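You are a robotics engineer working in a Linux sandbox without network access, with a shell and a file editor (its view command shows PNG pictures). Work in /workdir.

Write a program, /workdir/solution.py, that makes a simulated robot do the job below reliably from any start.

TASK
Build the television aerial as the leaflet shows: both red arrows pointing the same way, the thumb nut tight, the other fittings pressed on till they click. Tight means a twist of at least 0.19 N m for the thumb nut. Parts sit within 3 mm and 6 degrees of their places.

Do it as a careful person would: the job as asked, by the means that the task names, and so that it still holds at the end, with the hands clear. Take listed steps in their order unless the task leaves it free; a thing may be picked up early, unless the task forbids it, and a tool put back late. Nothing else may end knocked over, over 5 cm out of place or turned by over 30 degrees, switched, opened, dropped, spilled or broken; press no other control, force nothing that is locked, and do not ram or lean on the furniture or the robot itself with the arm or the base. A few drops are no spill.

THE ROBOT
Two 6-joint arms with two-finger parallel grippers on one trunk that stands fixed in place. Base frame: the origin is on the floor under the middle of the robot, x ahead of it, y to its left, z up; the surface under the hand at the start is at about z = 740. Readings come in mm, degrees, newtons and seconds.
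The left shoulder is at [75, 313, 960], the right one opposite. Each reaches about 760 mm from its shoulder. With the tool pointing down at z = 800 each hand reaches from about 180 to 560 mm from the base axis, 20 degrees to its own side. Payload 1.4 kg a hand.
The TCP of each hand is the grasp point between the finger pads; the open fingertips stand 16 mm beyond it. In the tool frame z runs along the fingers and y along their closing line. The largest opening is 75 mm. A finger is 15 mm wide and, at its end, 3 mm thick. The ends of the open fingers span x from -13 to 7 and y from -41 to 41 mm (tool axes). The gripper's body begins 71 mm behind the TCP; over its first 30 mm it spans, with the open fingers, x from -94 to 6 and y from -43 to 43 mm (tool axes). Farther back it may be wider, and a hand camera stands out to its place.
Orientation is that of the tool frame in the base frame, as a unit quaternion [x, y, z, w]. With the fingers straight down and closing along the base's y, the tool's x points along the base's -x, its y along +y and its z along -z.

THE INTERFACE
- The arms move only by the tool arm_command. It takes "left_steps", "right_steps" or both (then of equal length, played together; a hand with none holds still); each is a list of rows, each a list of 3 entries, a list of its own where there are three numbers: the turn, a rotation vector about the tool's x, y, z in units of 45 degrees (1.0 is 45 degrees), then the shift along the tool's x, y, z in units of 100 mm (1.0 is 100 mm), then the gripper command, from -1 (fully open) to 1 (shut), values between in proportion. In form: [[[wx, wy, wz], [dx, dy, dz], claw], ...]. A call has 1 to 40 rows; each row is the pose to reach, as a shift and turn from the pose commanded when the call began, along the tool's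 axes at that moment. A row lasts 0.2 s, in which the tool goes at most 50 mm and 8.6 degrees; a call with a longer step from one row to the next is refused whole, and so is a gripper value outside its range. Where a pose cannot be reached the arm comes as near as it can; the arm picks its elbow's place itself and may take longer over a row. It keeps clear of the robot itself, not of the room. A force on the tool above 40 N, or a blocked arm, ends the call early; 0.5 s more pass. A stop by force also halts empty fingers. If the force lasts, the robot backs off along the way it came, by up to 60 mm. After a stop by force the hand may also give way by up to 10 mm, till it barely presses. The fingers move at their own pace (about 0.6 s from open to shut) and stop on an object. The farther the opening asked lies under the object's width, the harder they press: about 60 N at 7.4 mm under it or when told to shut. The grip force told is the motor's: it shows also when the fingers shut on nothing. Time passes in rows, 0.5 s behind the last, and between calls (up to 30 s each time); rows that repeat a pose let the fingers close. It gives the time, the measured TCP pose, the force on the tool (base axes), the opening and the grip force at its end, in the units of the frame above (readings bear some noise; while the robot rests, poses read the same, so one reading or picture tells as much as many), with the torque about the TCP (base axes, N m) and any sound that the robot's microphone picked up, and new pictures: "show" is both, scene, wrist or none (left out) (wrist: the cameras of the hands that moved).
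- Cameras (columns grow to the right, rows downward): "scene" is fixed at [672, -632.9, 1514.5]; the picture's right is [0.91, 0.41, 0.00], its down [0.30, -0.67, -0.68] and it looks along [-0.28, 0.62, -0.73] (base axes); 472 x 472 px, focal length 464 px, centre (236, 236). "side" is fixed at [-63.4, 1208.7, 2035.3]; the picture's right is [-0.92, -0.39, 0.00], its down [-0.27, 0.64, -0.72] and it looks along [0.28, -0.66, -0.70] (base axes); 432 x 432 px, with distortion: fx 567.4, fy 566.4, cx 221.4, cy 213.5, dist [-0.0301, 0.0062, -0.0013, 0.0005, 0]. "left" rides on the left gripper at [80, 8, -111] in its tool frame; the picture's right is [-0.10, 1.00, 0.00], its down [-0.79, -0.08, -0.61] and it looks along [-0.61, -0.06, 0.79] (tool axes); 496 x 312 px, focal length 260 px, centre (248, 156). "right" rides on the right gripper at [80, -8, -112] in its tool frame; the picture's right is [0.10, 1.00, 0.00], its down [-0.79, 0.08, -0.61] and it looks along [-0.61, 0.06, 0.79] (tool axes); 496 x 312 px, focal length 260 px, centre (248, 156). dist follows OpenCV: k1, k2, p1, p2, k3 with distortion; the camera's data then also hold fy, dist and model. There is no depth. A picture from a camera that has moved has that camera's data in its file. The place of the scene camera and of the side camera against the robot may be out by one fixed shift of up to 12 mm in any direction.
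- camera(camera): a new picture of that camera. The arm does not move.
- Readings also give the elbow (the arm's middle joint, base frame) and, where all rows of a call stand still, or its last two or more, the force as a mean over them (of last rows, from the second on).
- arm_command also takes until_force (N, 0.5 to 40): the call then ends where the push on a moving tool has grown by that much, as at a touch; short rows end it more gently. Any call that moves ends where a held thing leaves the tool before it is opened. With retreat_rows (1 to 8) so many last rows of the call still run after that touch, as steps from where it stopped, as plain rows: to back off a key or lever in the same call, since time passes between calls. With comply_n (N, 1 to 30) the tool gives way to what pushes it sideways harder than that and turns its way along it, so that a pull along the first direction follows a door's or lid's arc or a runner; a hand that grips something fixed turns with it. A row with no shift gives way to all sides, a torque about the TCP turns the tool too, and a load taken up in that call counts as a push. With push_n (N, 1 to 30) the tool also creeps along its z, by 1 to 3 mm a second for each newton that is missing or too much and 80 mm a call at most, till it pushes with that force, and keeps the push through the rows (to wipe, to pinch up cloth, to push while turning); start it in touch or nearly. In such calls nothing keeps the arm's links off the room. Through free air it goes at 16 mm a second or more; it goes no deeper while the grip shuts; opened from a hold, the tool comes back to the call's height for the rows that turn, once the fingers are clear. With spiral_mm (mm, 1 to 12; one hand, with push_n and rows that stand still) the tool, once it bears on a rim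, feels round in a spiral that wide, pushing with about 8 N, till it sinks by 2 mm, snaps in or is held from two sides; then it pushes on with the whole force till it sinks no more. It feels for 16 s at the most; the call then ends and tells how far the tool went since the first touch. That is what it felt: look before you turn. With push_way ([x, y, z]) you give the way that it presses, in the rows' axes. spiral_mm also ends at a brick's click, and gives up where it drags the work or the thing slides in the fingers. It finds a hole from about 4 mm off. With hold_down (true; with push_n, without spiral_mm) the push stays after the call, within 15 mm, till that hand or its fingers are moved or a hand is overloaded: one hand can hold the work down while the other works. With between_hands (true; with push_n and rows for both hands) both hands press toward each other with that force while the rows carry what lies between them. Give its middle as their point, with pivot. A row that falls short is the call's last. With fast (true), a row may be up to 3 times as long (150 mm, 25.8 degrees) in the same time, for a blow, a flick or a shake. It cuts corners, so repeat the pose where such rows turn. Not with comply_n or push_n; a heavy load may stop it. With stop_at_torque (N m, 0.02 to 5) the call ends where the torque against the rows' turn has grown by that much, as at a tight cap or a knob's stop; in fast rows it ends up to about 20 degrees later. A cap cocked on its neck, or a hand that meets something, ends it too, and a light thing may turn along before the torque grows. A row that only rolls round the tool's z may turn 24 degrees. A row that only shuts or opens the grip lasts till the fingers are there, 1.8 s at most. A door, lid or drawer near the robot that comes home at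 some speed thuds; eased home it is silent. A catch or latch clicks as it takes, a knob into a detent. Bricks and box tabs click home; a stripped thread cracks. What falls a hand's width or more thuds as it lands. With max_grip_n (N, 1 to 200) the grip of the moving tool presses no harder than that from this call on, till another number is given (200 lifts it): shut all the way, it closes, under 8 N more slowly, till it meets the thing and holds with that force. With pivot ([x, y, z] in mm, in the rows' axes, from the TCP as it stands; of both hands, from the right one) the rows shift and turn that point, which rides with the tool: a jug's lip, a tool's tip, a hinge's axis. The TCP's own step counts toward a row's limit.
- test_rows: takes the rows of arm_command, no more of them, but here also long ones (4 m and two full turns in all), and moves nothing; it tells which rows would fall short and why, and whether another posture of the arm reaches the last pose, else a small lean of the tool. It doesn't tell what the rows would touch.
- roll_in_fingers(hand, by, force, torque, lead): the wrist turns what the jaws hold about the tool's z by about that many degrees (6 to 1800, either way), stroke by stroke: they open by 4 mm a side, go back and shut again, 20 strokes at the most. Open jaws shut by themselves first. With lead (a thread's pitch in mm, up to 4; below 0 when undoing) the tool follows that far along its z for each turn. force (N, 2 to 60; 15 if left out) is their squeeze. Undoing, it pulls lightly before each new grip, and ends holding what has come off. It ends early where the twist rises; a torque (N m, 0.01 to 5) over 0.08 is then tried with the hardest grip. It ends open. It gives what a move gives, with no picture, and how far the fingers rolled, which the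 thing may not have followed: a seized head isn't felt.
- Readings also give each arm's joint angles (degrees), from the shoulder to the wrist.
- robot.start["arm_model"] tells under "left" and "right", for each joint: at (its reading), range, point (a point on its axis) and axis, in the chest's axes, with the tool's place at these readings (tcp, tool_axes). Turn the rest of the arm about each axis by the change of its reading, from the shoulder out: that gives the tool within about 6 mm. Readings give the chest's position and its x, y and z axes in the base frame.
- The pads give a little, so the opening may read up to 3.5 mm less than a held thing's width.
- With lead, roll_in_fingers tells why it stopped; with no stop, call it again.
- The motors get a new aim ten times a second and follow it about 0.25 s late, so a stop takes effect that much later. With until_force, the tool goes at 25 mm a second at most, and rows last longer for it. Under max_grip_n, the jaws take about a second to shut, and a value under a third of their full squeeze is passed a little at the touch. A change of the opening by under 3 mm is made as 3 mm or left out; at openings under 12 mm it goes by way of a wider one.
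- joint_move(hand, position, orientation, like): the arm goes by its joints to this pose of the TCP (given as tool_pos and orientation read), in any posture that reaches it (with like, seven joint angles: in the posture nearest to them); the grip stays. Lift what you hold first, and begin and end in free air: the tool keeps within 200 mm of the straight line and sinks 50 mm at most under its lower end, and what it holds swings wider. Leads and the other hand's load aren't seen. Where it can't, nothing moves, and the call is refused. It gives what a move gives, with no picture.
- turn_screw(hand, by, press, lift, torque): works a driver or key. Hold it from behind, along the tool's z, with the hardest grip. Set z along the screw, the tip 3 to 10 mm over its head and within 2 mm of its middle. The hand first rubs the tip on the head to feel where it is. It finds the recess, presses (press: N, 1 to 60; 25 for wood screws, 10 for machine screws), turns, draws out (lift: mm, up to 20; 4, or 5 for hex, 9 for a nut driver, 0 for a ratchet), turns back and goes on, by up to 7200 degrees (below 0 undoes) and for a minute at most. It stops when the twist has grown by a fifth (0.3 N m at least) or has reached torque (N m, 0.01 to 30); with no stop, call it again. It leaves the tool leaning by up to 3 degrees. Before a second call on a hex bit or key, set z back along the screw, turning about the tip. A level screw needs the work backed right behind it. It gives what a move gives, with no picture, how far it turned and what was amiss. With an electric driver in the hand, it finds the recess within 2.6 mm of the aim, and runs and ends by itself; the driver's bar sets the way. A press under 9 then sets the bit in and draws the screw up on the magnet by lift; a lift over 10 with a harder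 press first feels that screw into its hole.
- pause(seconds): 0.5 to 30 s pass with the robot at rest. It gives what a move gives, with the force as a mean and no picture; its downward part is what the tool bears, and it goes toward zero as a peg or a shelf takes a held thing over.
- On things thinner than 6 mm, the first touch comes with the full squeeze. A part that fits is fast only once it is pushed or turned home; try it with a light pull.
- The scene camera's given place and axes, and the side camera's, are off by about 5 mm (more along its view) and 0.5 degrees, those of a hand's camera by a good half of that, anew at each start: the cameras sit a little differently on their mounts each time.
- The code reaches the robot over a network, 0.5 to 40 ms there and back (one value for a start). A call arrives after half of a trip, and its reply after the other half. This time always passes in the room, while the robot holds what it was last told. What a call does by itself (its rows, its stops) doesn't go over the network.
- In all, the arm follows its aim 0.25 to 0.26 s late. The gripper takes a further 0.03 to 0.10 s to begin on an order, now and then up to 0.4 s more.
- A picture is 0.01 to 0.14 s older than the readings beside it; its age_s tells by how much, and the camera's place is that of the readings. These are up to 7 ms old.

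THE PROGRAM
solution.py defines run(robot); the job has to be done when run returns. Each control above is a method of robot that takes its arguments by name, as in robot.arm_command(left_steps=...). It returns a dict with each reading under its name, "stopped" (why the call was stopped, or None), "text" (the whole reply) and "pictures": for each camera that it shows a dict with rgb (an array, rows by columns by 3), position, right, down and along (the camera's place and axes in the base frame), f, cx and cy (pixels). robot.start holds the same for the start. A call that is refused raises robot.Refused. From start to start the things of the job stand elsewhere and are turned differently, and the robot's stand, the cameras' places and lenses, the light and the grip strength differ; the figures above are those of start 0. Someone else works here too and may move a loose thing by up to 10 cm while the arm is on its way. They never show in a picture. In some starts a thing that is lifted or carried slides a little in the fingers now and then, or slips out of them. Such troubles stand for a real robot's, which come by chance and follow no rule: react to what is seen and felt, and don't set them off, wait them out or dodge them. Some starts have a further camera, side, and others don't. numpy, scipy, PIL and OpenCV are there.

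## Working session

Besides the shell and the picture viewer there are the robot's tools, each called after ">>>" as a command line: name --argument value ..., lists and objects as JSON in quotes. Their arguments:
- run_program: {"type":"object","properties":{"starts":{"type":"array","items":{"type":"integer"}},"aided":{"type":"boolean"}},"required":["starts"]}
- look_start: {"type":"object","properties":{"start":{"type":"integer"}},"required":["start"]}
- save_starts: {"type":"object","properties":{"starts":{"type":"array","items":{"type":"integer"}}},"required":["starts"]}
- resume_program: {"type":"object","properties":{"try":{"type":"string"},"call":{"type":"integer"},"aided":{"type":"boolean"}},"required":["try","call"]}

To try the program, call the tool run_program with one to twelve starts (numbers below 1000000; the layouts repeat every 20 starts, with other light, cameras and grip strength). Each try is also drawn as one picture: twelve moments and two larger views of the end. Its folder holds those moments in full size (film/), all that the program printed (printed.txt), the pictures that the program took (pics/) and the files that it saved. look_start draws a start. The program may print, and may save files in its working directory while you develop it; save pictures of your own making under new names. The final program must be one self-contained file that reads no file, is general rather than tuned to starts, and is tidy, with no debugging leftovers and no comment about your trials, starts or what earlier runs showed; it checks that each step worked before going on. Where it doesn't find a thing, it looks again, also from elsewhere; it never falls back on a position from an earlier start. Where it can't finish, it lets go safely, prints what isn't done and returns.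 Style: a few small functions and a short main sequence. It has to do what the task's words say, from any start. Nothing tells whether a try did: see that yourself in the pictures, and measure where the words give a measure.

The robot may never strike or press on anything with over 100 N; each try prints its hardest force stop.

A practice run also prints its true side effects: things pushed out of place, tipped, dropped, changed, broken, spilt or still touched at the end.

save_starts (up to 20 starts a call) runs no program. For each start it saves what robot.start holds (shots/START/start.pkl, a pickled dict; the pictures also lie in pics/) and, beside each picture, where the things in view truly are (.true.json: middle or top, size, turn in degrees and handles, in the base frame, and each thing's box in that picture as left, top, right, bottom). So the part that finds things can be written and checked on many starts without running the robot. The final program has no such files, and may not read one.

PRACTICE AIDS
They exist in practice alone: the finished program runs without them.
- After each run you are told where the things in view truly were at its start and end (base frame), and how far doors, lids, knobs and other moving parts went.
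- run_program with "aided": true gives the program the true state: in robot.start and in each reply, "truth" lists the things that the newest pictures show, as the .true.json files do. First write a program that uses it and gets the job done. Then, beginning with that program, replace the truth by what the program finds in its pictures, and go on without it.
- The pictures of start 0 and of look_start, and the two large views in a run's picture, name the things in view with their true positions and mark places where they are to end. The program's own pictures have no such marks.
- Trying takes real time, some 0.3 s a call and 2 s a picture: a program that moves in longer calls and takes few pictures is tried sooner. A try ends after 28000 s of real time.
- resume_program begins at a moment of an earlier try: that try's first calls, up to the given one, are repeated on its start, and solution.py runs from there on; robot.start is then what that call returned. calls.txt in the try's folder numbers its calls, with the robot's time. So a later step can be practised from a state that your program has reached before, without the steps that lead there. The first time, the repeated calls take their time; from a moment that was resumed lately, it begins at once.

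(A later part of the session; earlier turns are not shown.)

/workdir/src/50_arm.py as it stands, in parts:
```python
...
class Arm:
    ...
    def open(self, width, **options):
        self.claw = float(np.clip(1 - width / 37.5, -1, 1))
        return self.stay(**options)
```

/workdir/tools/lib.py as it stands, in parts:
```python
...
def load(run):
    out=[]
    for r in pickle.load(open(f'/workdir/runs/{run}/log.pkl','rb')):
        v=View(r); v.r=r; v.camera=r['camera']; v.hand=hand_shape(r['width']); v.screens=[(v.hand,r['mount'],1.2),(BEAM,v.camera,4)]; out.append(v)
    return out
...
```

>>> run_program --starts '[22,23,24,25,28,29,30,31]' --aided true

```text
start 22: the program ran to its end; ended at 102 s after 36 calls; force stops 0; side effects: none; picture: runs/026_start22/film.png
truly, at the start (base frame, mm): aerial foot middle [509.0, 52.0, 759.0], turned -76.0 degrees; aerial boom middle [321.0, 117.0, 749.0], turned -91.0 degrees; thick washer middle [336.0, -275.0, 750.0], turned 162.0 degrees; aerial mast middle [385.0, -140.0, 815.0], turned -91.0 degrees; gain knob middle [423.0, -345.0, 748.0], turned -151.0 degrees; thumb nut middle [369.0, -200.0, 755.0], turned -33.0 degrees; reflector grid middle [559.0, -222.0, 797.0], turned -1.0 degrees; loop dipole middle [479.0, -221.0, 760.0], turned -1.0 degrees; dipole lid middle [394.0, -260.0, 754.0], turned -1.0 degrees; director rod middle [401.0, 425.0, 760.0], turned 2.0 degrees; director rod middle [527.0, 428.0, 760.0], turned 2.0 degrees; director rod middle [359.0, 424.0, 760.0], turned 2.0 degrees; director rod middle [480.0, 442.0, 755.0], turned 24.0 degrees; director rod middle [317.0, 422.0, 760.0], turned 2.0 degrees; director rod middle [443.0, 426.0, 760.0], turned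 2.0 degrees; director rod middle [574.0, 381.0, 755.0], turned 166.0 degrees
truly, at the end (base frame, mm): aerial foot middle [509.0, 52.0, 759.0], turned -76.0 degrees; aerial boom middle [321.0, 117.0, 749.0], turned -91.0 degrees; thick washer middle [336.0, -275.0, 750.0], turned 162.0 degrees; aerial mast middle [385.0, -140.0, 815.0], turned -91.0 degrees; gain knob middle [423.0, -345.0, 748.0], turned -151.0 degrees; thumb nut middle [369.0, -200.0, 755.0], turned -33.0 degrees; reflector grid middle [559.0, -222.0, 797.0], turned -1.0 degrees; loop dipole middle [479.0, -221.0, 760.0], turned -1.0 degrees; dipole lid middle [394.0, -260.0, 754.0], turned -1.0 degrees; director rod middle [401.0, 425.0, 760.0], turned 2.0 degrees; director rod middle [527.0, 428.0, 760.0], turned 2.0 degrees; director rod middle [359.0, 424.0, 760.0], turned 2.0 degrees; director rod middle [480.0, 442.0, 755.0], turned 24.0 degrees; director rod middle [317.0, 422.0, 760.0], turned 2.0 degrees; director rod middle [443.0, 426.0, 760.0], turned 2.0 degrees; director rod middle [574.0, 381.0, 755.0], turned 166.0 degrees

start 23: the program ran to its end; ended at 97 s after 34 calls; force stops 0; side effects: none; picture: runs/026_start23/film.png
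truly, at the start (base frame, mm): aerial foot middle [379.0, -1.0, 759.0], turned 125.0 degrees; aerial boom middle [214.0, -3.0, 749.0], turned -93.0 degrees; thick washer middle [220.0, -278.0, 750.0], turned 90.0 degrees; aerial mast middle [280.0, -248.0, 815.0], turned -90.0 degrees; gain knob middle [324.0, -226.0, 756.0], turned 103.0 degrees; thumb nut middle [220.0, -338.0, 755.0], turned 90.0 degrees; reflector grid middle [455.0, -328.0, 797.0], turned 0.0 degrees; loop dipole middle [375.0, -328.0, 760.0], turned 0.0 degrees; dipole lid middle [314.0, -319.0, 754.0], turned 106.0 degrees; director rod middle [297.0, 343.0, 760.0], turned -6.0 degrees; director rod middle [422.0, 330.0, 760.0], turned -6.0 degrees; director rod middle [257.0, 300.0, 755.0], turned 170.0 degrees; director rod middle [380.0, 334.0, 760.0], turned -6.0 degrees; director rod middle [213.0, 352.0, 760.0], turned -6.0 degrees; director rod middle [338.0, 338.0, 760.0], turned -6.0 degrees; director rod middle [464.0, 325.0, 760.0], turned -6.0 degrees
truly, at the end (base frame, mm): aerial foot middle [379.0, -1.0, 759.0], turned 125.0 degrees; aerial boom middle [214.0, -3.0, 749.0], turned -93.0 degrees; thick washer middle [220.0, -278.0, 750.0], turned 90.0 degrees; aerial mast middle [280.0, -248.0, 815.0], turned -90.0 degrees; gain knob middle [324.0, -226.0, 756.0], turned 103.0 degrees; thumb nut middle [220.0, -338.0, 755.0], turned 90.0 degrees; reflector grid middle [455.0, -328.0, 797.0], turned 0.0 degrees; loop dipole middle [375.0, -328.0, 760.0], turned 0.0 degrees; dipole lid middle [314.0, -319.0, 754.0], turned 106.0 degrees; director rod middle [297.0, 343.0, 760.0], turned -6.0 degrees; director rod middle [422.0, 330.0, 760.0], turned -6.0 degrees; director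 rod middle [257.0, 300.0, 755.0], turned 170.0 degrees; director rod middle [380.0, 334.0, 760.0], turned -6.0 degrees; director rod middle [213.0, 352.0, 760.0], turned -6.0 degrees; director rod middle [338.0, 338.0, 760.0], turned -6.0 degrees; director rod middle [464.0, 325.0, 760.0], turned -6.0 degrees

start 24: the program ran to its end; ended at 112 s after 40 calls; force stops 0; side effects: none; picture: runs/026_start24/film.png
truly, at the start (base frame, mm): aerial foot middle [387.0, 46.0, 759.0], turned -133.0 degrees; aerial boom middle [222.0, 107.0, 749.0], turned -89.0 degrees; thick washer middle [220.0, -178.0, 750.0], turned 90.0 degrees; aerial mast middle [280.0, -148.0, 815.0], turned -90.0 degrees; gain knob middle [208.0, -356.0, 748.0], turned -52.0 degrees; thumb nut middle [220.0, -238.0, 755.0], turned 90.0 degrees; reflector grid middle [455.0, -228.0, 797.0], turned 0.0 degrees; loop dipole middle [375.0, -228.0, 760.0], turned 0.0 degrees; dipole lid middle [322.0, -190.0, 754.0], turned 177.0 degrees; director rod middle [306.0, 474.0, 755.0], turned 6.0 degrees; director rod middle [426.0, 413.0, 760.0], turned -2.0 degrees; director rod middle [263.0, 461.0, 755.0], turned 173.0 degrees; director rod middle [374.0, 401.0, 755.0], turned -6.0 degrees; director rod middle [216.0, 422.0, 760.0], turned -2.0 degrees; director rod middle [342.0, 417.0, 760.0], turned -2.0 degrees; director rod middle [500.0, 420.0, 747.0], turned 14.0 degrees
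truly, at the end (base frame, mm): aerial foot middle [387.0, 46.0, 759.0], turned -133.0 degrees; aerial boom middle [222.0, 107.0, 749.0], turned -89.0 degrees; thick washer middle [220.0, -178.0, 750.0], turned 90.0 degrees; aerial mast middle [280.0, -148.0, 815.0], turned -90.0 degrees; gain knob middle [193.0, -428.0, 748.0], turned -53.0 degrees; thumb nut middle [220.0, -238.0, 755.0], turned 90.0 degrees; reflector grid middle [455.0, -228.0, 797.0], turned 0.0 degrees; loop dipole middle [375.0, -228.0, 760.0], turned 0.0 degrees; dipole lid middle [322.0, -190.0, 754.0], turned 177.0 degrees; director rod middle [306.0, 474.0, 755.0], turned 6.0 degrees; director rod middle [426.0, 413.0, 760.0], turned -2.0 degrees; director rod middle [263.0, 461.0, 755.0], turned 173.0 degrees; director rod middle [374.0, 401.0, 755.0], turned -6.0 degrees; director rod middle [216.0, 422.0, 760.0], turned -2.0 degrees; director rod middle [342.0, 417.0, 760.0], turned -2.0 degrees; director rod middle [500.0, 420.0, 747.0], turned 14.0 degrees

start 25: the program ran to its end; ended at 104 s after 36 calls; force stops 0; side effects: none; picture: runs/026_start25/film.png
truly, at the start (base frame, mm): aerial foot middle [456.0, -41.0, 759.0], turned -52.0 degrees; aerial boom middle [267.0, 8.0, 749.0], turned -87.0 degrees; thick washer middle [334.0, -392.0, 750.0], turned 133.0 degrees; aerial mast middle [330.0, -248.0, 815.0], turned -90.0 degrees; gain knob middle [254.0, -211.0, 753.0], turned -2.0 degrees; thumb nut middle [270.0, -338.0, 755.0], turned 90.0 degrees; reflector grid middle [505.0, -328.0, 797.0], turned 0.0 degrees; loop dipole middle [420.0, -296.0, 760.0], turned 165.0 degrees; dipole lid middle [325.0, -322.0, 754.0], turned 171.0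 degrees; director rod middle [355.0, 327.0, 760.0], turned -5.0 degrees; director rod middle [480.0, 316.0, 760.0], turned -5.0 degrees; director rod middle [313.0, 331.0, 760.0], turned -5.0 degrees; director rod middle [438.0, 320.0, 760.0], turned -5.0 degrees; director rod middle [232.0, 367.0, 747.0], turned -3.0 degrees; director rod middle [396.0, 323.0, 760.0], turned -5.0 degrees; director rod middle [540.0, 338.0, 755.0], turned -5.0 degrees
truly, at the end (base frame, mm): aerial foot middle [456.0, -41.0, 759.0], turned -52.0 degrees; aerial boom middle [267.0, 8.0, 749.0], turned -87.0 degrees; thick washer middle [334.0, -392.0, 750.0], turned 133.0 degrees; aerial mast middle [330.0, -248.0, 815.0], turned -90.0 degrees; gain knob middle [254.0, -211.0, 753.0], turned -2.0 degrees; thumb nut middle [270.0, -338.0, 755.0], turned 90.0 degrees; reflector grid middle [505.0, -328.0, 797.0], turned 0.0 degrees; loop dipole middle [420.0, -296.0, 760.0], turned 165.0 degrees; dipole lid middle [325.0, -322.0, 754.0], turned 171.0 degrees; director rod middle [355.0, 327.0, 760.0], turned -5.0 degrees; director rod middle [480.0, 316.0, 760.0], turned -5.0 degrees; director rod middle [313.0, 331.0, 760.0], turned -5.0 degrees; director rod middle [438.0, 320.0, 760.0], turned -5.0 degrees; director rod middle [232.0, 367.0, 747.0], turned -3.0 degrees; director rod middle [396.0, 323.0, 760.0], turned -5.0 degrees; director rod middle [540.0, 338.0, 755.0], turned -5.0 degrees

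start 28: the program ran to its end; ended at 88 s after 34 calls; force stops 0; side effects: none; picture: runs/026_start28/film.png
truly, at the start (base frame, mm): aerial foot middle [359.0, 86.0, 759.0], turned 57.0 degrees; aerial boom middle [209.0, 40.0, 749.0], turned 87.0 degrees; thick washer middle [276.0, -338.0, 750.0], turned 105.0 degrees; aerial mast middle [280.0, -198.0, 815.0], turned -90.0 degrees; gain knob middle [181.0, -364.0, 752.0], turned -156.0 degrees; thumb nut middle [220.0, -288.0, 755.0], turned 90.0 degrees; reflector grid middle [455.0, -278.0, 797.0], turned 0.0 degrees; loop dipole middle [375.0, -278.0, 760.0], turned 0.0 degrees; dipole lid middle [311.0, -267.0, 754.0], turned -135.0 degrees; director rod middle [273.0, 350.0, 760.0], turned 2.0 degrees; director rod middle [399.0, 355.0, 760.0], turned 2.0 degrees; director rod middle [231.0, 349.0, 760.0], turned 2.0 degrees; director rod middle [357.0, 353.0, 760.0], turned 2.0 degrees; director rod middle [189.0, 347.0, 760.0], turned 2.0 degrees; director rod middle [315.0, 352.0, 760.0], turned 2.0 degrees; director rod middle [469.0, 405.0, 751.0], turned 2.0 degrees
truly, at the end (base frame, mm): aerial foot middle [359.0, 86.0, 759.0], turned 57.0 degrees; aerial boom middle [209.0, 40.0, 749.0], turned 87.0 degrees; thick washer middle [276.0, -338.0, 750.0], turned 105.0 degrees; aerial mast middle [280.0, -198.0, 815.0], turned -90.0 degrees; gain knob middle [181.0, -364.0, 752.0], turned -156.0 degrees; thumb nut middle [220.0, -288.0, 755.0], turned 90.0 degrees; reflector grid middle [455.0, -278.0, 797.0], turned 0.0 degrees; loop dipole middle [375.0, -278.0, 760.0], turned 0.0 degrees; dipole lid middle [311.0, -267.0, 754.0], turned -135.0 degrees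; director rod middle [273.0, 350.0, 760.0], turned 2.0 degrees; director rod middle [399.0, 355.0, 760.0], turned 2.0 degrees; director rod middle [231.0, 349.0, 760.0], turned 2.0 degrees; director rod middle [357.0, 353.0, 760.0], turned 2.0 degrees; director rod middle [189.0, 347.0, 760.0], turned 2.0 degrees; director rod middle [315.0, 352.0, 760.0], turned 2.0 degrees; director rod middle [469.0, 405.0, 751.0], turned 2.0 degrees

start 29: the program ran to its end; ended at 101 s after 38 calls; force stops 0; side effects: none; picture: runs/026_start29/film.png
truly, at the start (base frame, mm): aerial foot middle [390.0, 62.0, 759.0], turned 48.0 degrees; aerial boom middle [223.0, 26.0, 749.0], turned -94.0 degrees; thick washer middle [315.0, -284.0, 750.0], turned 101.0 degrees; aerial mast middle [288.0, -243.0, 815.0], turned -89.0 degrees; gain knob middle [197.0, -447.0, 748.0], turned 7.0 degrees; thumb nut middle [255.0, -306.0, 755.0], turned 127.0 degrees; reflector grid middle [464.0, -321.0, 797.0], turned 1.0 degrees; loop dipole middle [384.0, -322.0, 760.0], turned 1.0 degrees; dipole lid middle [306.0, -386.0, 754.0], turned 107.0 degrees; director rod middle [297.0, 341.0, 760.0], turned -3.0 degrees; director rod middle [491.0, 325.0, 752.0], turned -4.0 degrees; director rod middle [255.0, 343.0, 760.0], turned -3.0 degrees; director rod middle [381.0, 336.0, 760.0], turned -3.0 degrees; director rod middle [206.0, 383.0, 755.0], turned 44.0 degrees; director rod middle [425.0, 353.0, 755.0], turned 169.0 degrees; director rod middle [464.0, 332.0, 760.0], turned -3.0 degrees
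truly, at the end (base frame, mm): aerial foot middle [390.0, 62.0, 759.0], turned 48.0 degrees; aerial boom middle [223.0, 26.0, 749.0], turned -94.0 degrees; thick washer middle [315.0, -284.0, 750.0], turned 101.0 degrees; aerial mast middle [288.0, -243.0, 815.0], turned -89.0 degrees; gain knob middle [197.0, -447.0, 748.0], turned 7.0 degrees; thumb nut middle [255.0, -306.0, 755.0], turned 127.0 degrees; reflector grid middle [464.0, -321.0, 797.0], turned 1.0 degrees; loop dipole middle [384.0, -322.0, 760.0], turned 1.0 degrees; dipole lid middle [306.0, -386.0, 754.0], turned 107.0 degrees; director rod middle [297.0, 341.0, 760.0], turned -3.0 degrees; director rod middle [491.0, 325.0, 752.0], turned -4.0 degrees; director rod middle [255.0, 343.0, 760.0], turned -3.0 degrees; director rod middle [381.0, 336.0, 760.0], turned -3.0 degrees; director rod middle [206.0, 383.0, 755.0], turned 44.0 degrees; director rod middle [425.0, 353.0, 755.0], turned 169.0 degrees; director rod middle [464.0, 332.0, 760.0], turned -3.0 degrees

start 30: the program ran to its end; ended at 96 s after 34 calls; force stops 0; side effects: none; picture: runs/026_start30/film.png
truly, at the start (base frame, mm): aerial foot middle [360.0, -71.0, 759.0], turned 80.0 degrees; aerial boom middle [216.0, 18.0, 749.0], turned -82.0 degrees; thick washer middle [307.0, -312.0, 750.0], turned 25.0 degrees; aerial mast middle [280.0, -248.0, 815.0], turned -90.0 degrees; gain knob middle [219.0, -321.0, 756.0], turned -83.0 degrees; thumb nut middle [221.0, -268.0, 755.0], turned 36.0 degrees; reflector grid middle [455.0, -328.0, 797.0], turned 0.0 degrees; loop dipole middle [375.0, -328.0, 760.0], turned 0.0 degrees; dipole lid middle [316.0, -369.0, 754.0], turned -67.0 degrees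; director rod middle [285.0, 332.0, 760.0], turned -2.0 degrees; director rod middle [411.0, 326.0, 760.0], turned -2.0 degrees; director rod middle [243.0, 333.0, 760.0], turned -2.0 degrees; director rod middle [369.0, 328.0, 760.0], turned -2.0 degrees; director rod middle [201.0, 335.0, 760.0], turned -2.0 degrees; director rod middle [327.0, 330.0, 760.0], turned -2.0 degrees; director rod middle [491.0, 377.0, 748.0], turned -20.0 degrees
truly, at the end (base frame, mm): aerial foot middle [360.0, -71.0, 759.0], turned 80.0 degrees; aerial boom middle [216.0, 18.0, 749.0], turned -82.0 degrees; thick washer middle [307.0, -312.0, 750.0], turned 25.0 degrees; aerial mast middle [280.0, -248.0, 815.0], turned -90.0 degrees; gain knob middle [219.0, -321.0, 756.0], turned -83.0 degrees; thumb nut middle [221.0, -268.0, 755.0], turned 36.0 degrees; reflector grid middle [455.0, -328.0, 797.0], turned 0.0 degrees; loop dipole middle [375.0, -328.0, 760.0], turned 0.0 degrees; dipole lid middle [316.0, -369.0, 754.0], turned -67.0 degrees; director rod middle [285.0, 332.0, 760.0], turned -2.0 degrees; director rod middle [411.0, 326.0, 760.0], turned -2.0 degrees; director rod middle [243.0, 333.0, 760.0], turned -2.0 degrees; director rod middle [369.0, 328.0, 760.0], turned -2.0 degrees; director rod middle [201.0, 335.0, 760.0], turned -2.0 degrees; director rod middle [327.0, 330.0, 760.0], turned -2.0 degrees; director rod middle [491.0, 377.0, 748.0], turned -20.0 degrees

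start 31: the program ran to its end; ended at 86 s after 34 calls; force stops 0; side effects: none; picture: runs/026_start31/film.png
truly, at the start (base frame, mm): aerial foot middle [476.0, 138.0, 759.0], turned -88.0 degrees; aerial boom middle [339.0, 58.0, 749.0], turned -86.0 degrees; thick washer middle [378.0, -241.0, 750.0], turned 108.0 degrees; aerial mast middle [380.0, -198.0, 815.0], turned -90.0 degrees; gain knob middle [358.0, -370.0, 756.0], turned -152.0 degrees; thumb nut middle [339.0, -324.0, 755.0], turned -76.0 degrees; reflector grid middle [555.0, -278.0, 797.0], turned 0.0 degrees; loop dipole middle [475.0, -278.0, 760.0], turned 0.0 degrees; dipole lid middle [390.0, -318.0, 754.0], turned 0.0 degrees; director rod middle [388.0, 382.0, 760.0], turned 6.0 degrees; director rod middle [514.0, 395.0, 760.0], turned 6.0 degrees; director rod middle [346.0, 377.0, 760.0], turned 6.0 degrees; director rod middle [472.0, 390.0, 760.0], turned 6.0 degrees; director rod middle [305.0, 373.0, 760.0], turned 6.0 degrees; director rod middle [430.0, 386.0, 760.0], turned 6.0 degrees; director rod middle [651.0, 437.0, 747.0], turned -45.0 degrees
truly, at the end (base frame, mm): aerial foot middle [476.0, 138.0, 759.0], turned -88.0 degrees; aerial boom middle [339.0, 58.0, 749.0], turned -86.0 degrees; thick washer middle [378.0, -241.0, 750.0], turned 108.0 degrees; aerial mast middle [380.0, -198.0, 815.0], turned -90.0 degrees; gain knob middle [358.0, -370.0, 756.0], turned -152.0 degrees; thumb nut middle [339.0, -324.0, 755.0], turned -76.0 degrees; reflector grid middle [555.0, -278.0, 797.0], turned 0.0 degrees; loop dipole middle [475.0, -278.0, 760.0], turned 0.0 degrees; dipole lid middle [390.0, -318.0, 754.0], turned 0.0 degrees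; director rod middle [388.0, 382.0, 760.0], turned 6.0 degrees; director rod middle [514.0, 395.0, 760.0], turned 6.0 degrees; director rod middle [346.0, 377.0, 760.0], turned 6.0 degrees; director rod middle [472.0, 390.0, 760.0], turned 6.0 degrees; director rod middle [305.0, 373.0, 760.0], turned 6.0 degrees; director rod middle [430.0, 386.0, 760.0], turned 6.0 degrees; director rod middle [651.0, 437.0, 747.0], turned -45.0 degrees
```

>>> run_program --starts '[32,33,34,35,36,37,38,39]' --aided true

```text
start 32: the program ran to its end; ended at 90 s after 34 calls; force stops 0; side effects: none; picture: runs/027_start32/film.png
truly, at the start (base frame, mm): aerial foot middle [452.0, 12.0, 759.0], turned 57.0 degrees; aerial boom middle [263.0, 53.0, 749.0], turned -90.0 degrees; thick washer middle [285.0, -279.0, 750.0], turned 88.0 degrees; aerial mast middle [313.0, -192.0, 815.0], turned -91.0 degrees; gain knob middle [325.0, -374.0, 756.0], turned 153.0 degrees; thumb nut middle [343.0, -248.0, 755.0], turned -1.0 degrees; reflector grid middle [487.0, -276.0, 797.0], turned -1.0 degrees; loop dipole middle [407.0, -274.0, 760.0], turned -1.0 degrees; dipole lid middle [350.0, -311.0, 754.0], turned 85.0 degrees; director rod middle [319.0, 384.0, 760.0], turned -3.0 degrees; director rod middle [445.0, 377.0, 760.0], turned -3.0 degrees; director rod middle [277.0, 386.0, 760.0], turned -3.0 degrees; director rod middle [403.0, 379.0, 760.0], turned -3.0 degrees; director rod middle [235.0, 388.0, 760.0], turned -3.0 degrees; director rod middle [361.0, 381.0, 760.0], turned -3.0 degrees; director rod middle [506.0, 390.0, 755.0], turned 3.0 degrees
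truly, at the end (base frame, mm): aerial foot middle [452.0, 12.0, 759.0], turned 57.0 degrees; aerial boom middle [263.0, 53.0, 749.0], turned -90.0 degrees; thick washer middle [285.0, -279.0, 750.0], turned 88.0 degrees; aerial mast middle [313.0, -192.0, 815.0], turned -91.0 degrees; gain knob middle [325.0, -374.0, 756.0], turned 153.0 degrees; thumb nut middle [343.0, -248.0, 755.0], turned -1.0 degrees; reflector grid middle [487.0, -276.0, 797.0], turned -1.0 degrees; loop dipole middle [407.0, -274.0, 760.0], turned -1.0 degrees; dipole lid middle [350.0, -311.0, 754.0], turned 85.0 degrees; director rod middle [319.0, 384.0, 760.0], turned -3.0 degrees; director rod middle [445.0, 377.0, 760.0], turned -3.0 degrees; director rod middle [277.0, 386.0, 760.0], turned -3.0 degrees; director rod middle [403.0, 379.0, 760.0], turned -3.0 degrees; director rod middle [235.0, 388.0, 760.0], turned -3.0 degrees; director rod middle [361.0, 381.0, 760.0], turned -3.0 degrees; director rod middle [506.0, 390.0, 755.0], turned 3.0 degrees

start 33: the program ran to its end; ended at 97 s after 34 calls; force stops 0; side effects: none; picture: runs/027_start33/film.png
truly, at the start (base frame, mm): aerial foot middle [510.0, -6.0, 759.0], turned 57.0 degrees; aerial boom middle [304.0, -61.0, 749.0], turned -88.0 degrees; thick washer middle [379.0, -395.0, 750.0], turned 71.0 degrees; aerial mast middle [395.0, -345.0, 815.0], turned -89.0 degrees; gain knob middle [306.0, -379.0, 756.0], turned 133.0 degrees; thumb nut middle [336.0, -436.0, 755.0], turned 91.0 degrees; reflector grid middle [571.0, -421.0, 797.0], turned 1.0 degrees; loop dipole middle [490.0, -478.0, 760.0], turned 17.0 degrees; dipole lid middle [407.0, -464.0, 754.0], turned 1.0 degrees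; director rod middle [393.0, 249.0, 760.0], turned 0.0 degrees; director rod middle [519.0, 249.0, 760.0], turned 0.0 degrees; director rod middle [351.0, 249.0, 760.0], turned 0.0 degrees; director rod middle [477.0, 249.0, 760.0], turned 0.0 degrees; director rod middle [309.0, 250.0, 760.0], turned 0.0 degrees; director rod middle [435.0, 249.0, 760.0], turned 0.0 degrees; director rod middle [589.0, 236.0, 752.0], turned 0.0 degrees
truly, at the end (base frame, mm): aerial foot middle [510.0, -6.0, 759.0], turned 57.0 degrees; aerial boom middle [304.0, -61.0, 749.0], turned -88.0 degrees; thick washer middle [379.0, -395.0, 750.0], turned 71.0 degrees; aerial mast middle [395.0, -345.0, 815.0], turned -89.0 degrees; gain knob middle [306.0, -379.0, 756.0], turned 133.0 degrees; thumb nut middle [336.0, -436.0, 755.0], turned 91.0 degrees; reflector grid middle [571.0, -421.0, 797.0], turned 1.0 degrees; loop dipole middle [490.0, -478.0, 760.0], turned 17.0 degrees; dipole lid middle [407.0, -464.0, 754.0], turned 1.0 degrees; director rod middle [393.0, 249.0, 760.0], turned 0.0 degrees; director rod middle [519.0, 249.0, 760.0], turned 0.0 degrees; director rod middle [351.0, 249.0, 760.0], turned 0.0 degrees; director rod middle [477.0, 249.0, 760.0], turned 0.0 degrees; director rod middle [309.0, 250.0, 760.0], turned 0.0 degrees; director rod middle [435.0, 249.0, 760.0], turned 0.0 degrees; director rod middle [589.0, 236.0, 752.0], turned 0.0 degrees

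start 34: the program crashed; ended at 68 s after 27 calls; force stops 0; side effects: none; picture: runs/027_start34/film.png
truly, at the start (base frame, mm): aerial foot middle [493.0, 110.0, 759.0], turned 110.0 degrees; aerial boom middle [328.0, 63.0, 749.0], turned -82.0 degrees; thick washer middle [326.0, -308.0, 750.0], turned -56.0 degrees; aerial mast middle [376.0, -200.0, 815.0], turned -91.0 degrees; gain knob middle [281.0, -392.0, 753.0], turned 50.0 degrees; thumb nut middle [428.0, -217.0, 755.0], turned -145.0 degrees; reflector grid middle [550.0, -283.0, 797.0], turned -1.0 degrees; loop dipole middle [493.0, -271.0, 760.0], turned 177.0 degrees; dipole lid middle [385.0, -320.0, 754.0], turned -1.0 degrees; director rod middle [399.0, 395.0, 760.0], turned -1.0 degrees; director rod middle [525.0, 393.0, 760.0], turned -1.0 degrees; director rod middle [357.0, 396.0, 760.0], turned -1.0 degrees; director rod middle [483.0, 394.0, 760.0], turned -1.0 degrees; director rod middle [315.0, 397.0, 760.0], turned -1.0 degrees; director rod middle [441.0, 395.0, 760.0], turned -1.0 degrees; director rod middle [574.0, 447.0, 755.0], turned -58.0 degrees
truly, at the end (base frame, mm): aerial foot middle [493.0, 110.0, 759.0], turned 110.0 degrees; aerial boom middle [328.0, 63.0, 749.0], turned -82.0 degrees; thick washer middle [326.0, -308.0, 750.0], turned -56.0 degrees; aerial mast middle [376.0, -200.0, 815.0], turned -91.0 degrees; gain knob middle [281.0, -392.0, 753.0], turned 50.0 degrees; thumb nut middle [428.0, -217.0, 755.0], turned -145.0 degrees; reflector grid middle [550.0, -283.0, 797.0], turned -1.0 degrees; loop dipole middle [493.0, -271.0, 760.0], turned 177.0 degrees; dipole lid middle [385.0, -320.0, 754.0], turned -1.0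 degrees; director rod middle [399.0, 395.0, 760.0], turned -1.0 degrees; director rod middle [525.0, 393.0, 760.0], turned -1.0 degrees; director rod middle [357.0, 396.0, 760.0], turned -1.0 degrees; director rod middle [483.0, 394.0, 760.0], turned -1.0 degrees; director rod middle [315.0, 397.0, 760.0], turned -1.0 degrees; director rod middle [441.0, 395.0, 760.0], turned -1.0 degrees; director rod middle [574.0, 447.0, 755.0], turned -58.0 degrees
Traceback (most recent call last):
  File "solution.py", line 1098, in run
    v=look_at(w,a,foot.pose[:3,3]+[0,0,30],260 if k<2 else 200,dirs,room=40 if k<2 else 25) if 0 else look_at(w,a,foot.pose[:3,3]+[0,0,30],260 if k<2 else 200,dirs,room=35 if k<2 else 25)
                                                                                                      ~~~~~~~^^^^^^^^^^^^^^^^^^^^^^^^^^^^^^^^^^^^^^^^^^^^^^^^^^^^^^^^^^^^^^^^^^^^^^^^^^^^^^
  File "solution.py", line 939, in look_at
    travel(world, arm, q, show=True)
    ~~~~~~^^^^^^^^^^^^^^^^^^^^^^^^^^
  File "solution.py", line 904, in travel
    raise Trouble('the %s arm was stopped on its way' % arm.hand)
<run_path>.Trouble: the right arm was stopped on its way

start 35: the program ran to its end; ended at 120 s after 41 calls; force stops 0; side effects: none; picture: runs/027_start35/film.png
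truly, at the start (base frame, mm): aerial foot middle [563.0, 53.0, 759.0], turned 74.0 degrees; aerial boom middle [362.0, 15.0, 749.0], turned -94.0 degrees; thick washer middle [475.0, -289.0, 750.0], turned 37.0 degrees; aerial mast middle [462.0, -241.0, 815.0], turned -90.0 degrees; gain knob middle [488.0, -404.0, 756.0], turned 6.0 degrees; thumb nut middle [402.0, -331.0, 755.0], turned 90.0 degrees; reflector grid middle [637.0, -320.0, 797.0], turned 0.0 degrees; loop dipole middle [557.0, -320.0, 760.0], turned 0.0 degrees; dipole lid middle [452.0, -349.0, 754.0], turned 171.0 degrees; director rod middle [446.0, 322.0, 760.0], turned 1.0 degrees; director rod middle [646.0, 400.0, 751.0], turned 59.0 degrees; director rod middle [404.0, 321.0, 760.0], turned 1.0 degrees; director rod middle [516.0, 379.0, 755.0], turned 4.0 degrees; director rod middle [352.0, 338.0, 755.0], turned 11.0 degrees; director rod middle [488.0, 323.0, 760.0], turned 1.0 degrees; director rod middle [616.0, 280.0, 755.0], turned 15.0 degrees
truly, at the end (base frame, mm): aerial foot middle [563.0, 53.0, 759.0], turned 74.0 degrees; aerial boom middle [362.0, 15.0, 749.0], turned -94.0 degrees; thick washer middle [475.0, -289.0, 750.0], turned 37.0 degrees; aerial mast middle [462.0, -241.0, 815.0], turned -90.0 degrees; gain knob middle [488.0, -404.0, 756.0], turned 6.0 degrees; thumb nut middle [402.0, -331.0, 755.0], turned 90.0 degrees; reflector grid middle [637.0, -320.0, 797.0], turned 0.0 degrees; loop dipole middle [557.0, -320.0, 760.0], turned 0.0 degrees; dipole lid middle [452.0, -349.0, 754.0], turned 171.0 degrees; director rod middle [446.0, 322.0, 760.0], turned 1.0 degrees; director rod middle [646.0, 400.0, 751.0], turned 59.0 degrees; director rod middle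 [516.0, 379.0, 755.0], turned 4.0 degrees; director rod middle [488.0, 323.0, 760.0], turned 1.0 degrees; director rod middle [616.0, 280.0, 755.0], turned 15.0 degrees; fittings board middle [517.0, -321.0, 751.0], turned -90.0 degrees; rod board middle [488.0, 323.0, 746.0], turned -89.0 degrees

start 36: the program ran to its end; ended at 88 s after 34 calls; force stops 0; side effects: none; picture: runs/027_start36/film.png
truly, at the start (base frame, mm): aerial foot middle [503.0, 110.0, 759.0], turned 68.0 degrees; aerial boom middle [308.0, 110.0, 749.0], turned -86.0 degrees; thick washer middle [426.0, -217.0, 750.0], turned -159.0 degrees; aerial mast middle [380.0, -148.0, 815.0], turned -90.0 degrees; gain knob middle [296.0, -215.0, 756.0], turned -123.0 degrees; thumb nut middle [360.0, -235.0, 755.0], turned -55.0 degrees; reflector grid middle [555.0, -228.0, 797.0], turned 0.0 degrees; loop dipole middle [475.0, -228.0, 760.0], turned 0.0 degrees; dipole lid middle [372.0, -292.0, 754.0], turned -92.0 degrees; director rod middle [390.0, 439.0, 760.0], turned -2.0 degrees; director rod middle [516.0, 436.0, 760.0], turned -2.0 degrees; director rod middle [348.0, 440.0, 760.0], turned -2.0 degrees; director rod middle [474.0, 437.0, 760.0], turned -2.0 degrees; director rod middle [306.0, 442.0, 760.0], turned -2.0 degrees; director rod middle [432.0, 438.0, 760.0], turned -2.0 degrees; director rod middle [596.0, 457.0, 748.0], turned 42.0 degrees
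truly, at the end (base frame, mm): aerial foot middle [503.0, 110.0, 759.0], turned 68.0 degrees; aerial boom middle [308.0, 110.0, 749.0], turned -86.0 degrees; thick washer middle [426.0, -217.0, 750.0], turned -159.0 degrees; aerial mast middle [380.0, -148.0, 815.0], turned -90.0 degrees; gain knob middle [296.0, -215.0, 756.0], turned -123.0 degrees; thumb nut middle [360.0, -235.0, 755.0], turned -55.0 degrees; reflector grid middle [555.0, -228.0, 797.0], turned 0.0 degrees; loop dipole middle [475.0, -228.0, 760.0], turned 0.0 degrees; dipole lid middle [372.0, -292.0, 754.0], turned -92.0 degrees; director rod middle [390.0, 439.0, 760.0], turned -2.0 degrees; director rod middle [516.0, 436.0, 760.0], turned -2.0 degrees; director rod middle [348.0, 440.0, 760.0], turned -2.0 degrees; director rod middle [474.0, 437.0, 760.0], turned -2.0 degrees; director rod middle [306.0, 442.0, 760.0], turned -2.0 degrees; director rod middle [432.0, 438.0, 760.0], turned -2.0 degrees; director rod middle [596.0, 457.0, 748.0], turned 42.0 degrees

start 37: the program ran to its end; ended at 115 s after 38 calls; force stops 0; side effects: none; picture: runs/027_start37/film.png
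truly, at the start (base frame, mm): aerial foot middle [478.0, -79.0, 759.0], turned -126.0 degrees; aerial boom middle [313.0, -39.0, 749.0], turned -91.0 degrees; thick washer middle [421.0, -309.0, 750.0], turned -175.0 degrees; aerial mast middle [380.0, -298.0, 815.0], turned -90.0 degrees; gain knob middle [308.0, -288.0, 756.0], turned 116.0 degrees; thumb nut middle [400.0, -360.0, 755.0], turned 95.0 degrees; reflector grid middle [555.0, -378.0, 797.0], turned 0.0 degrees; loop dipole middle [475.0, -378.0, 760.0], turned 0.0 degrees; dipole lid middle [353.0, -438.0, 754.0], turned -152.0 degrees; director rod middle [411.0, 284.0, 760.0], turned 3.0 degrees; director rod middle [548.0, 253.0, 755.0], turned 6.0 degrees; director rod middle [371.0, 311.0, 755.0], turned 6.0 degrees; director rod middle [495.0, 288.0, 760.0], turned 3.0 degrees; director rod middle [295.0, 255.0, 751.0], turned 173.0 degrees; director rod middle [453.0, 286.0, 760.0], turned 3.0 degrees; director rod middle [578.0, 292.0, 760.0], turned 3.0 degrees
truly, at the end (base frame, mm): aerial foot middle [478.0, -79.0, 759.0], turned -126.0 degrees; aerial boom middle [313.0, -39.0, 749.0], turned -91.0 degrees; thick washer middle [421.0, -309.0, 750.0], turned -175.0 degrees; aerial mast middle [380.0, -298.0, 815.0], turned -90.0 degrees; gain knob middle [308.0, -288.0, 756.0], turned 116.0 degrees; thumb nut middle [400.0, -360.0, 755.0], turned 95.0 degrees; reflector grid middle [555.0, -378.0, 797.0], turned 0.0 degrees; loop dipole middle [475.0, -378.0, 760.0], turned 0.0 degrees; dipole lid middle [353.0, -438.0, 754.0], turned -152.0 degrees; director rod middle [411.0, 284.0, 760.0], turned 3.0 degrees; director rod middle [548.0, 253.0, 755.0], turned 6.0 degrees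; director rod middle [371.0, 311.0, 755.0], turned 6.0 degrees; director rod middle [495.0, 288.0, 760.0], turned 3.0 degrees; director rod middle [295.0, 255.0, 751.0], turned 173.0 degrees; director rod middle [453.0, 286.0, 760.0], turned 3.0 degrees; director rod middle [578.0, 292.0, 760.0], turned 3.0 degrees

start 38: the program ran to its end; ended at 82 s after 32 calls; force stops 0; side effects: none; picture: runs/027_start38/film.png
truly, at the start (base frame, mm): aerial foot middle [380.0, -18.0, 759.0], turned -36.0 degrees; aerial boom middle [213.0, 18.0, 749.0], turned -94.0 degrees; thick washer middle [235.0, -388.0, 750.0], turned 91.0 degrees; aerial mast middle [285.0, -250.0, 815.0], turned -92.0 degrees; gain knob middle [423.0, -256.0, 756.0], turned -92.0 degrees; thumb nut middle [222.0, -337.0, 755.0], turned 88.0 degrees; reflector grid middle [457.0, -336.0, 797.0], turned -2.0 degrees; loop dipole middle [377.0, -333.0, 760.0], turned -2.0 degrees; dipole lid middle [316.0, -368.0, 754.0], turned 140.0 degrees; director rod middle [276.0, 349.0, 760.0], turned -3.0 degrees; director rod middle [402.0, 342.0, 760.0], turned -3.0 degrees; director rod middle [234.0, 352.0, 760.0], turned -3.0 degrees; director rod middle [360.0, 344.0, 760.0], turned -3.0 degrees; director rod middle [192.0, 354.0, 760.0], turned -3.0 degrees; director rod middle [318.0, 347.0, 760.0], turned -3.0 degrees; director rod middle [444.0, 339.0, 760.0], turned -3.0 degrees
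truly, at the end (base frame, mm): aerial foot middle [380.0, -18.0, 759.0], turned -36.0 degrees; aerial boom middle [213.0, 18.0, 749.0], turned -94.0 degrees; thick washer middle [235.0, -388.0, 750.0], turned 91.0 degrees; aerial mast middle [285.0, -250.0, 815.0], turned -92.0 degrees; gain knob middle [423.0, -256.0, 756.0], turned -92.0 degrees; thumb nut middle [222.0, -337.0, 755.0], turned 88.0 degrees; reflector grid middle [457.0, -336.0, 797.0], turned -2.0 degrees; loop dipole middle [377.0, -333.0, 760.0], turned -2.0 degrees; dipole lid middle [316.0, -368.0, 754.0], turned 140.0 degrees; director rod middle [276.0, 349.0, 760.0], turned -3.0 degrees; director rod middle [402.0, 342.0, 760.0], turned -3.0 degrees; director rod middle [234.0, 352.0, 760.0], turned -3.0 degrees; director rod middle [360.0, 344.0, 760.0], turned -3.0 degrees; director rod middle [192.0, 354.0, 760.0], turned -3.0 degrees; director rod middle [318.0, 347.0, 760.0], turned -3.0 degrees; director rod middle [444.0, 339.0, 760.0], turned -3.0 degrees

start 39: the program ran to its end; ended at 94 s after 36 calls; force stops 0; side effects: none; picture: runs/027_start39/film.png
truly, at the start (base frame, mm): aerial foot middle [377.0, 52.0, 759.0], turned 4.0 degrees; aerial boom middle [203.0, -40.0, 749.0], turned -85.0 degrees; thick washer middle [229.0, -344.0, 750.0], turned -172.0 degrees; aerial mast middle [280.0, -298.0, 815.0], turned -90.0 degrees; gain knob middle [186.0, -267.0, 753.0], turned 148.0 degrees; thumb nut middle [274.0, -373.0, 755.0], turned 77.0 degrees; reflector grid middle [455.0, -378.0, 797.0], turned 0.0 degrees; loop dipole middle [375.0, -378.0, 760.0], turned 0.0 degrees; dipole lid middle [323.0, -377.0, 754.0], turned -178.0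 degrees; director rod middle [294.0, 281.0, 760.0], turned -5.0 degrees; director rod middle [419.0, 269.0, 760.0], turned -5.0 degrees; director rod middle [252.0, 285.0, 760.0], turned -5.0 degrees; director rod middle [377.0, 273.0, 760.0], turned -5.0 degrees; director rod middle [195.0, 316.0, 755.0], turned 179.0 degrees; director rod middle [337.0, 253.0, 755.0], turned 167.0 degrees; director rod middle [461.0, 265.0, 760.0], turned -5.0 degrees
truly, at the end (base frame, mm): aerial foot middle [336.0, 11.0, 759.0], turned 3.0 degrees; aerial boom middle [203.0, -40.0, 749.0], turned -85.0 degrees; thick washer middle [229.0, -344.0, 750.0], turned -172.0 degrees; aerial mast middle [280.0, -298.0, 815.0], turned -90.0 degrees; gain knob middle [186.0, -267.0, 753.0], turned 148.0 degrees; thumb nut middle [274.0, -373.0, 755.0], turned 77.0 degrees; reflector grid middle [455.0, -378.0, 797.0], turned 0.0 degrees; loop dipole middle [375.0, -378.0, 760.0], turned 0.0 degrees; dipole lid middle [323.0, -377.0, 754.0], turned -178.0 degrees; director rod middle [294.0, 281.0, 760.0], turned -5.0 degrees; director rod middle [419.0, 269.0, 760.0], turned -5.0 degrees; director rod middle [377.0, 273.0, 760.0], turned -5.0 degrees; director rod middle [337.0, 253.0, 755.0], turned 167.0 degrees; director rod middle [461.0, 265.0, 760.0], turned -5.0 degrees; fittings board middle [335.0, -378.0, 751.0], turned -90.0 degrees; rod board middle [335.0, 277.0, 746.0], turned -95.0 degrees
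```

```bash
cd /workdir; grep -l "board" shots/*/pics/*.true.json | head -3; python - <<'E'
import json,glob,pickle,numpy as np
np.set_printoptions(precision=1,suppress=True,linewidth=170)
names={}
for f in glob.glob('shots/*/pics/*.true.json'):
    for t in json.load(open(f))['things']: names.setdefault(t['name'],[]).append((f.split('/')[1],t['centre'],t['size'],t['yaw'],t['foot_top_z']))
print({k:len(v) for k,v in names.items()})
for k in names:
    if 'board' in k: print(k,names[k][:6])
C=pickle.load(open('runs/027_start34/calls.pkl','rb'))
for c in C[-4:]: print(c['hand'],c['cmd'],c['read'],c['stopped'],c['text'],c['n'])
E
ls runs/027_start35 runs/027_start35/pics | head -30
```

```text
{'aerial foot': 80, 'aerial boom': 80, 'thick washer': 80, 'aerial mast': 80, 'gain knob': 80, 'thumb nut': 80, 'reflector grid': 80, 'loop dipole': 80, 'dipole lid': 80, 'director rod': 560}
left [ 29.9  -5.9 104.9  72.2   0.4   7.2] [ 29.5  -5.8 105.   71.9   0.8   7.1] None ["left joints allow a turn about the tool's z of: [120.0, -130.0]"] 13
right [ 33.7  38.   84.   24.7 -25.5 -34.1] [ 33.6  37.3  84.6  24.7 -25.1 -33.8] None ["right joints allow a turn about the tool's z of: [150.0, -80.0]"] 20
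right [54.6 37.8 85.  22.  24.5 35.8] [54.4 37.7 84.7 22.4 24.2 35.7] None ["right joints allow a turn about the tool's z of: [80.0, -160.0]"] 12
right [  56.7   69.9   33.6   68.5   18.8 -106.5] [  56.5   68.8   36.3   66.7   19.  -106.5] None ["right joints allow a turn about the tool's z of: [10.0, -10.0]"] 25
runs/027_start35:
calls.pkl
calls.txt
film
film.png
log.pkl
pics
printed.txt
solution.py

runs/027_start35/pics:
000_left.json
000_left.png
000_right.json
000_right.png
000_scene.json
000_scene.png
000_side.json
000_side.png
001_right.json
001_right.png
005_left.json
005_left.png
006_left.json
006_left.png
007_left.json
007_left.png
009_left.json
009_left.png
010_left.json
```

```bash
cd /workdir && python - <<'E'
import json,glob,pickle,numpy as np
np.set_printoptions(precision=1,suppress=True,linewidth=170)
R=[]
for f in glob.glob('runs/0[12]*/calls.pkl'):
    for c in pickle.load(open(f,'rb')):
        d=c['read']-c['cmd']
        if c['cmd'][2]<44 or (np.abs(d).max()>2 and '02'==f[5:7] and int(f[5:8])>24): R.append((c['cmd'][2],f[5:16],c['cmd'],d,[t for t in c['text'] if 'allow' not in t]))
for r in sorted(R,key=lambda r:r[0])[:45]: print(*r[1:])
E
```

```text
027_start34 [  56.7   69.9   33.6   68.5   18.8 -106.5] [-0.2 -1.1  2.7 -1.8  0.3 -0. ] []
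025_start21 [  54.2   68.8   35.1   67.3   16.5 -109.6] [ 0.2 -0.8  1.2 -0.7  0.1  0.4] []
027_start37 [ -27.1   68.1   36.3   71.8   23.  -110.7] [-0.1 -0.5  0.4 -0.2 -0.1  0.1] []
027_start36 [ 14.   67.5  40.7  53.1 -16.  -42.7] [-0.1 -0.7  0.4 -0.5  0.4 -0.1] []
025_start20 [ 10.   67.3  40.9  55.3 -18.8 -48.5] [ 0.1 -0.  -0.6  0.4  0.1  0.2] []
025_start27 [16.3 69.5 41.  61.2 42.2 68.5] [-0.2 -0.6  0.5 -0.4 -0.4 -0.5] []
027_start33 [-4.5 65.8 41.4 64.8 22.4 69.2] [-0.2 -0.6  1.5 -1.2 -0.3  0.1] []
027_start35 [ -6.4  63.6  41.9  57.3 -14.7 -31.6] [ 0.1  0.4 -0.5  0.6  0.2 -0.5] []
027_start35 [ -6.4  63.1  43.1  56.2 -14.7 -31.7] [ 0.2  0.5 -0.6  0.5  0.1  0. ] []
027_start35 [-36.5  64.1  43.9  57.7 -36.6 -58.8] [-0.1 -0.3  0.2 -0.1  0.2  0.1] []
```

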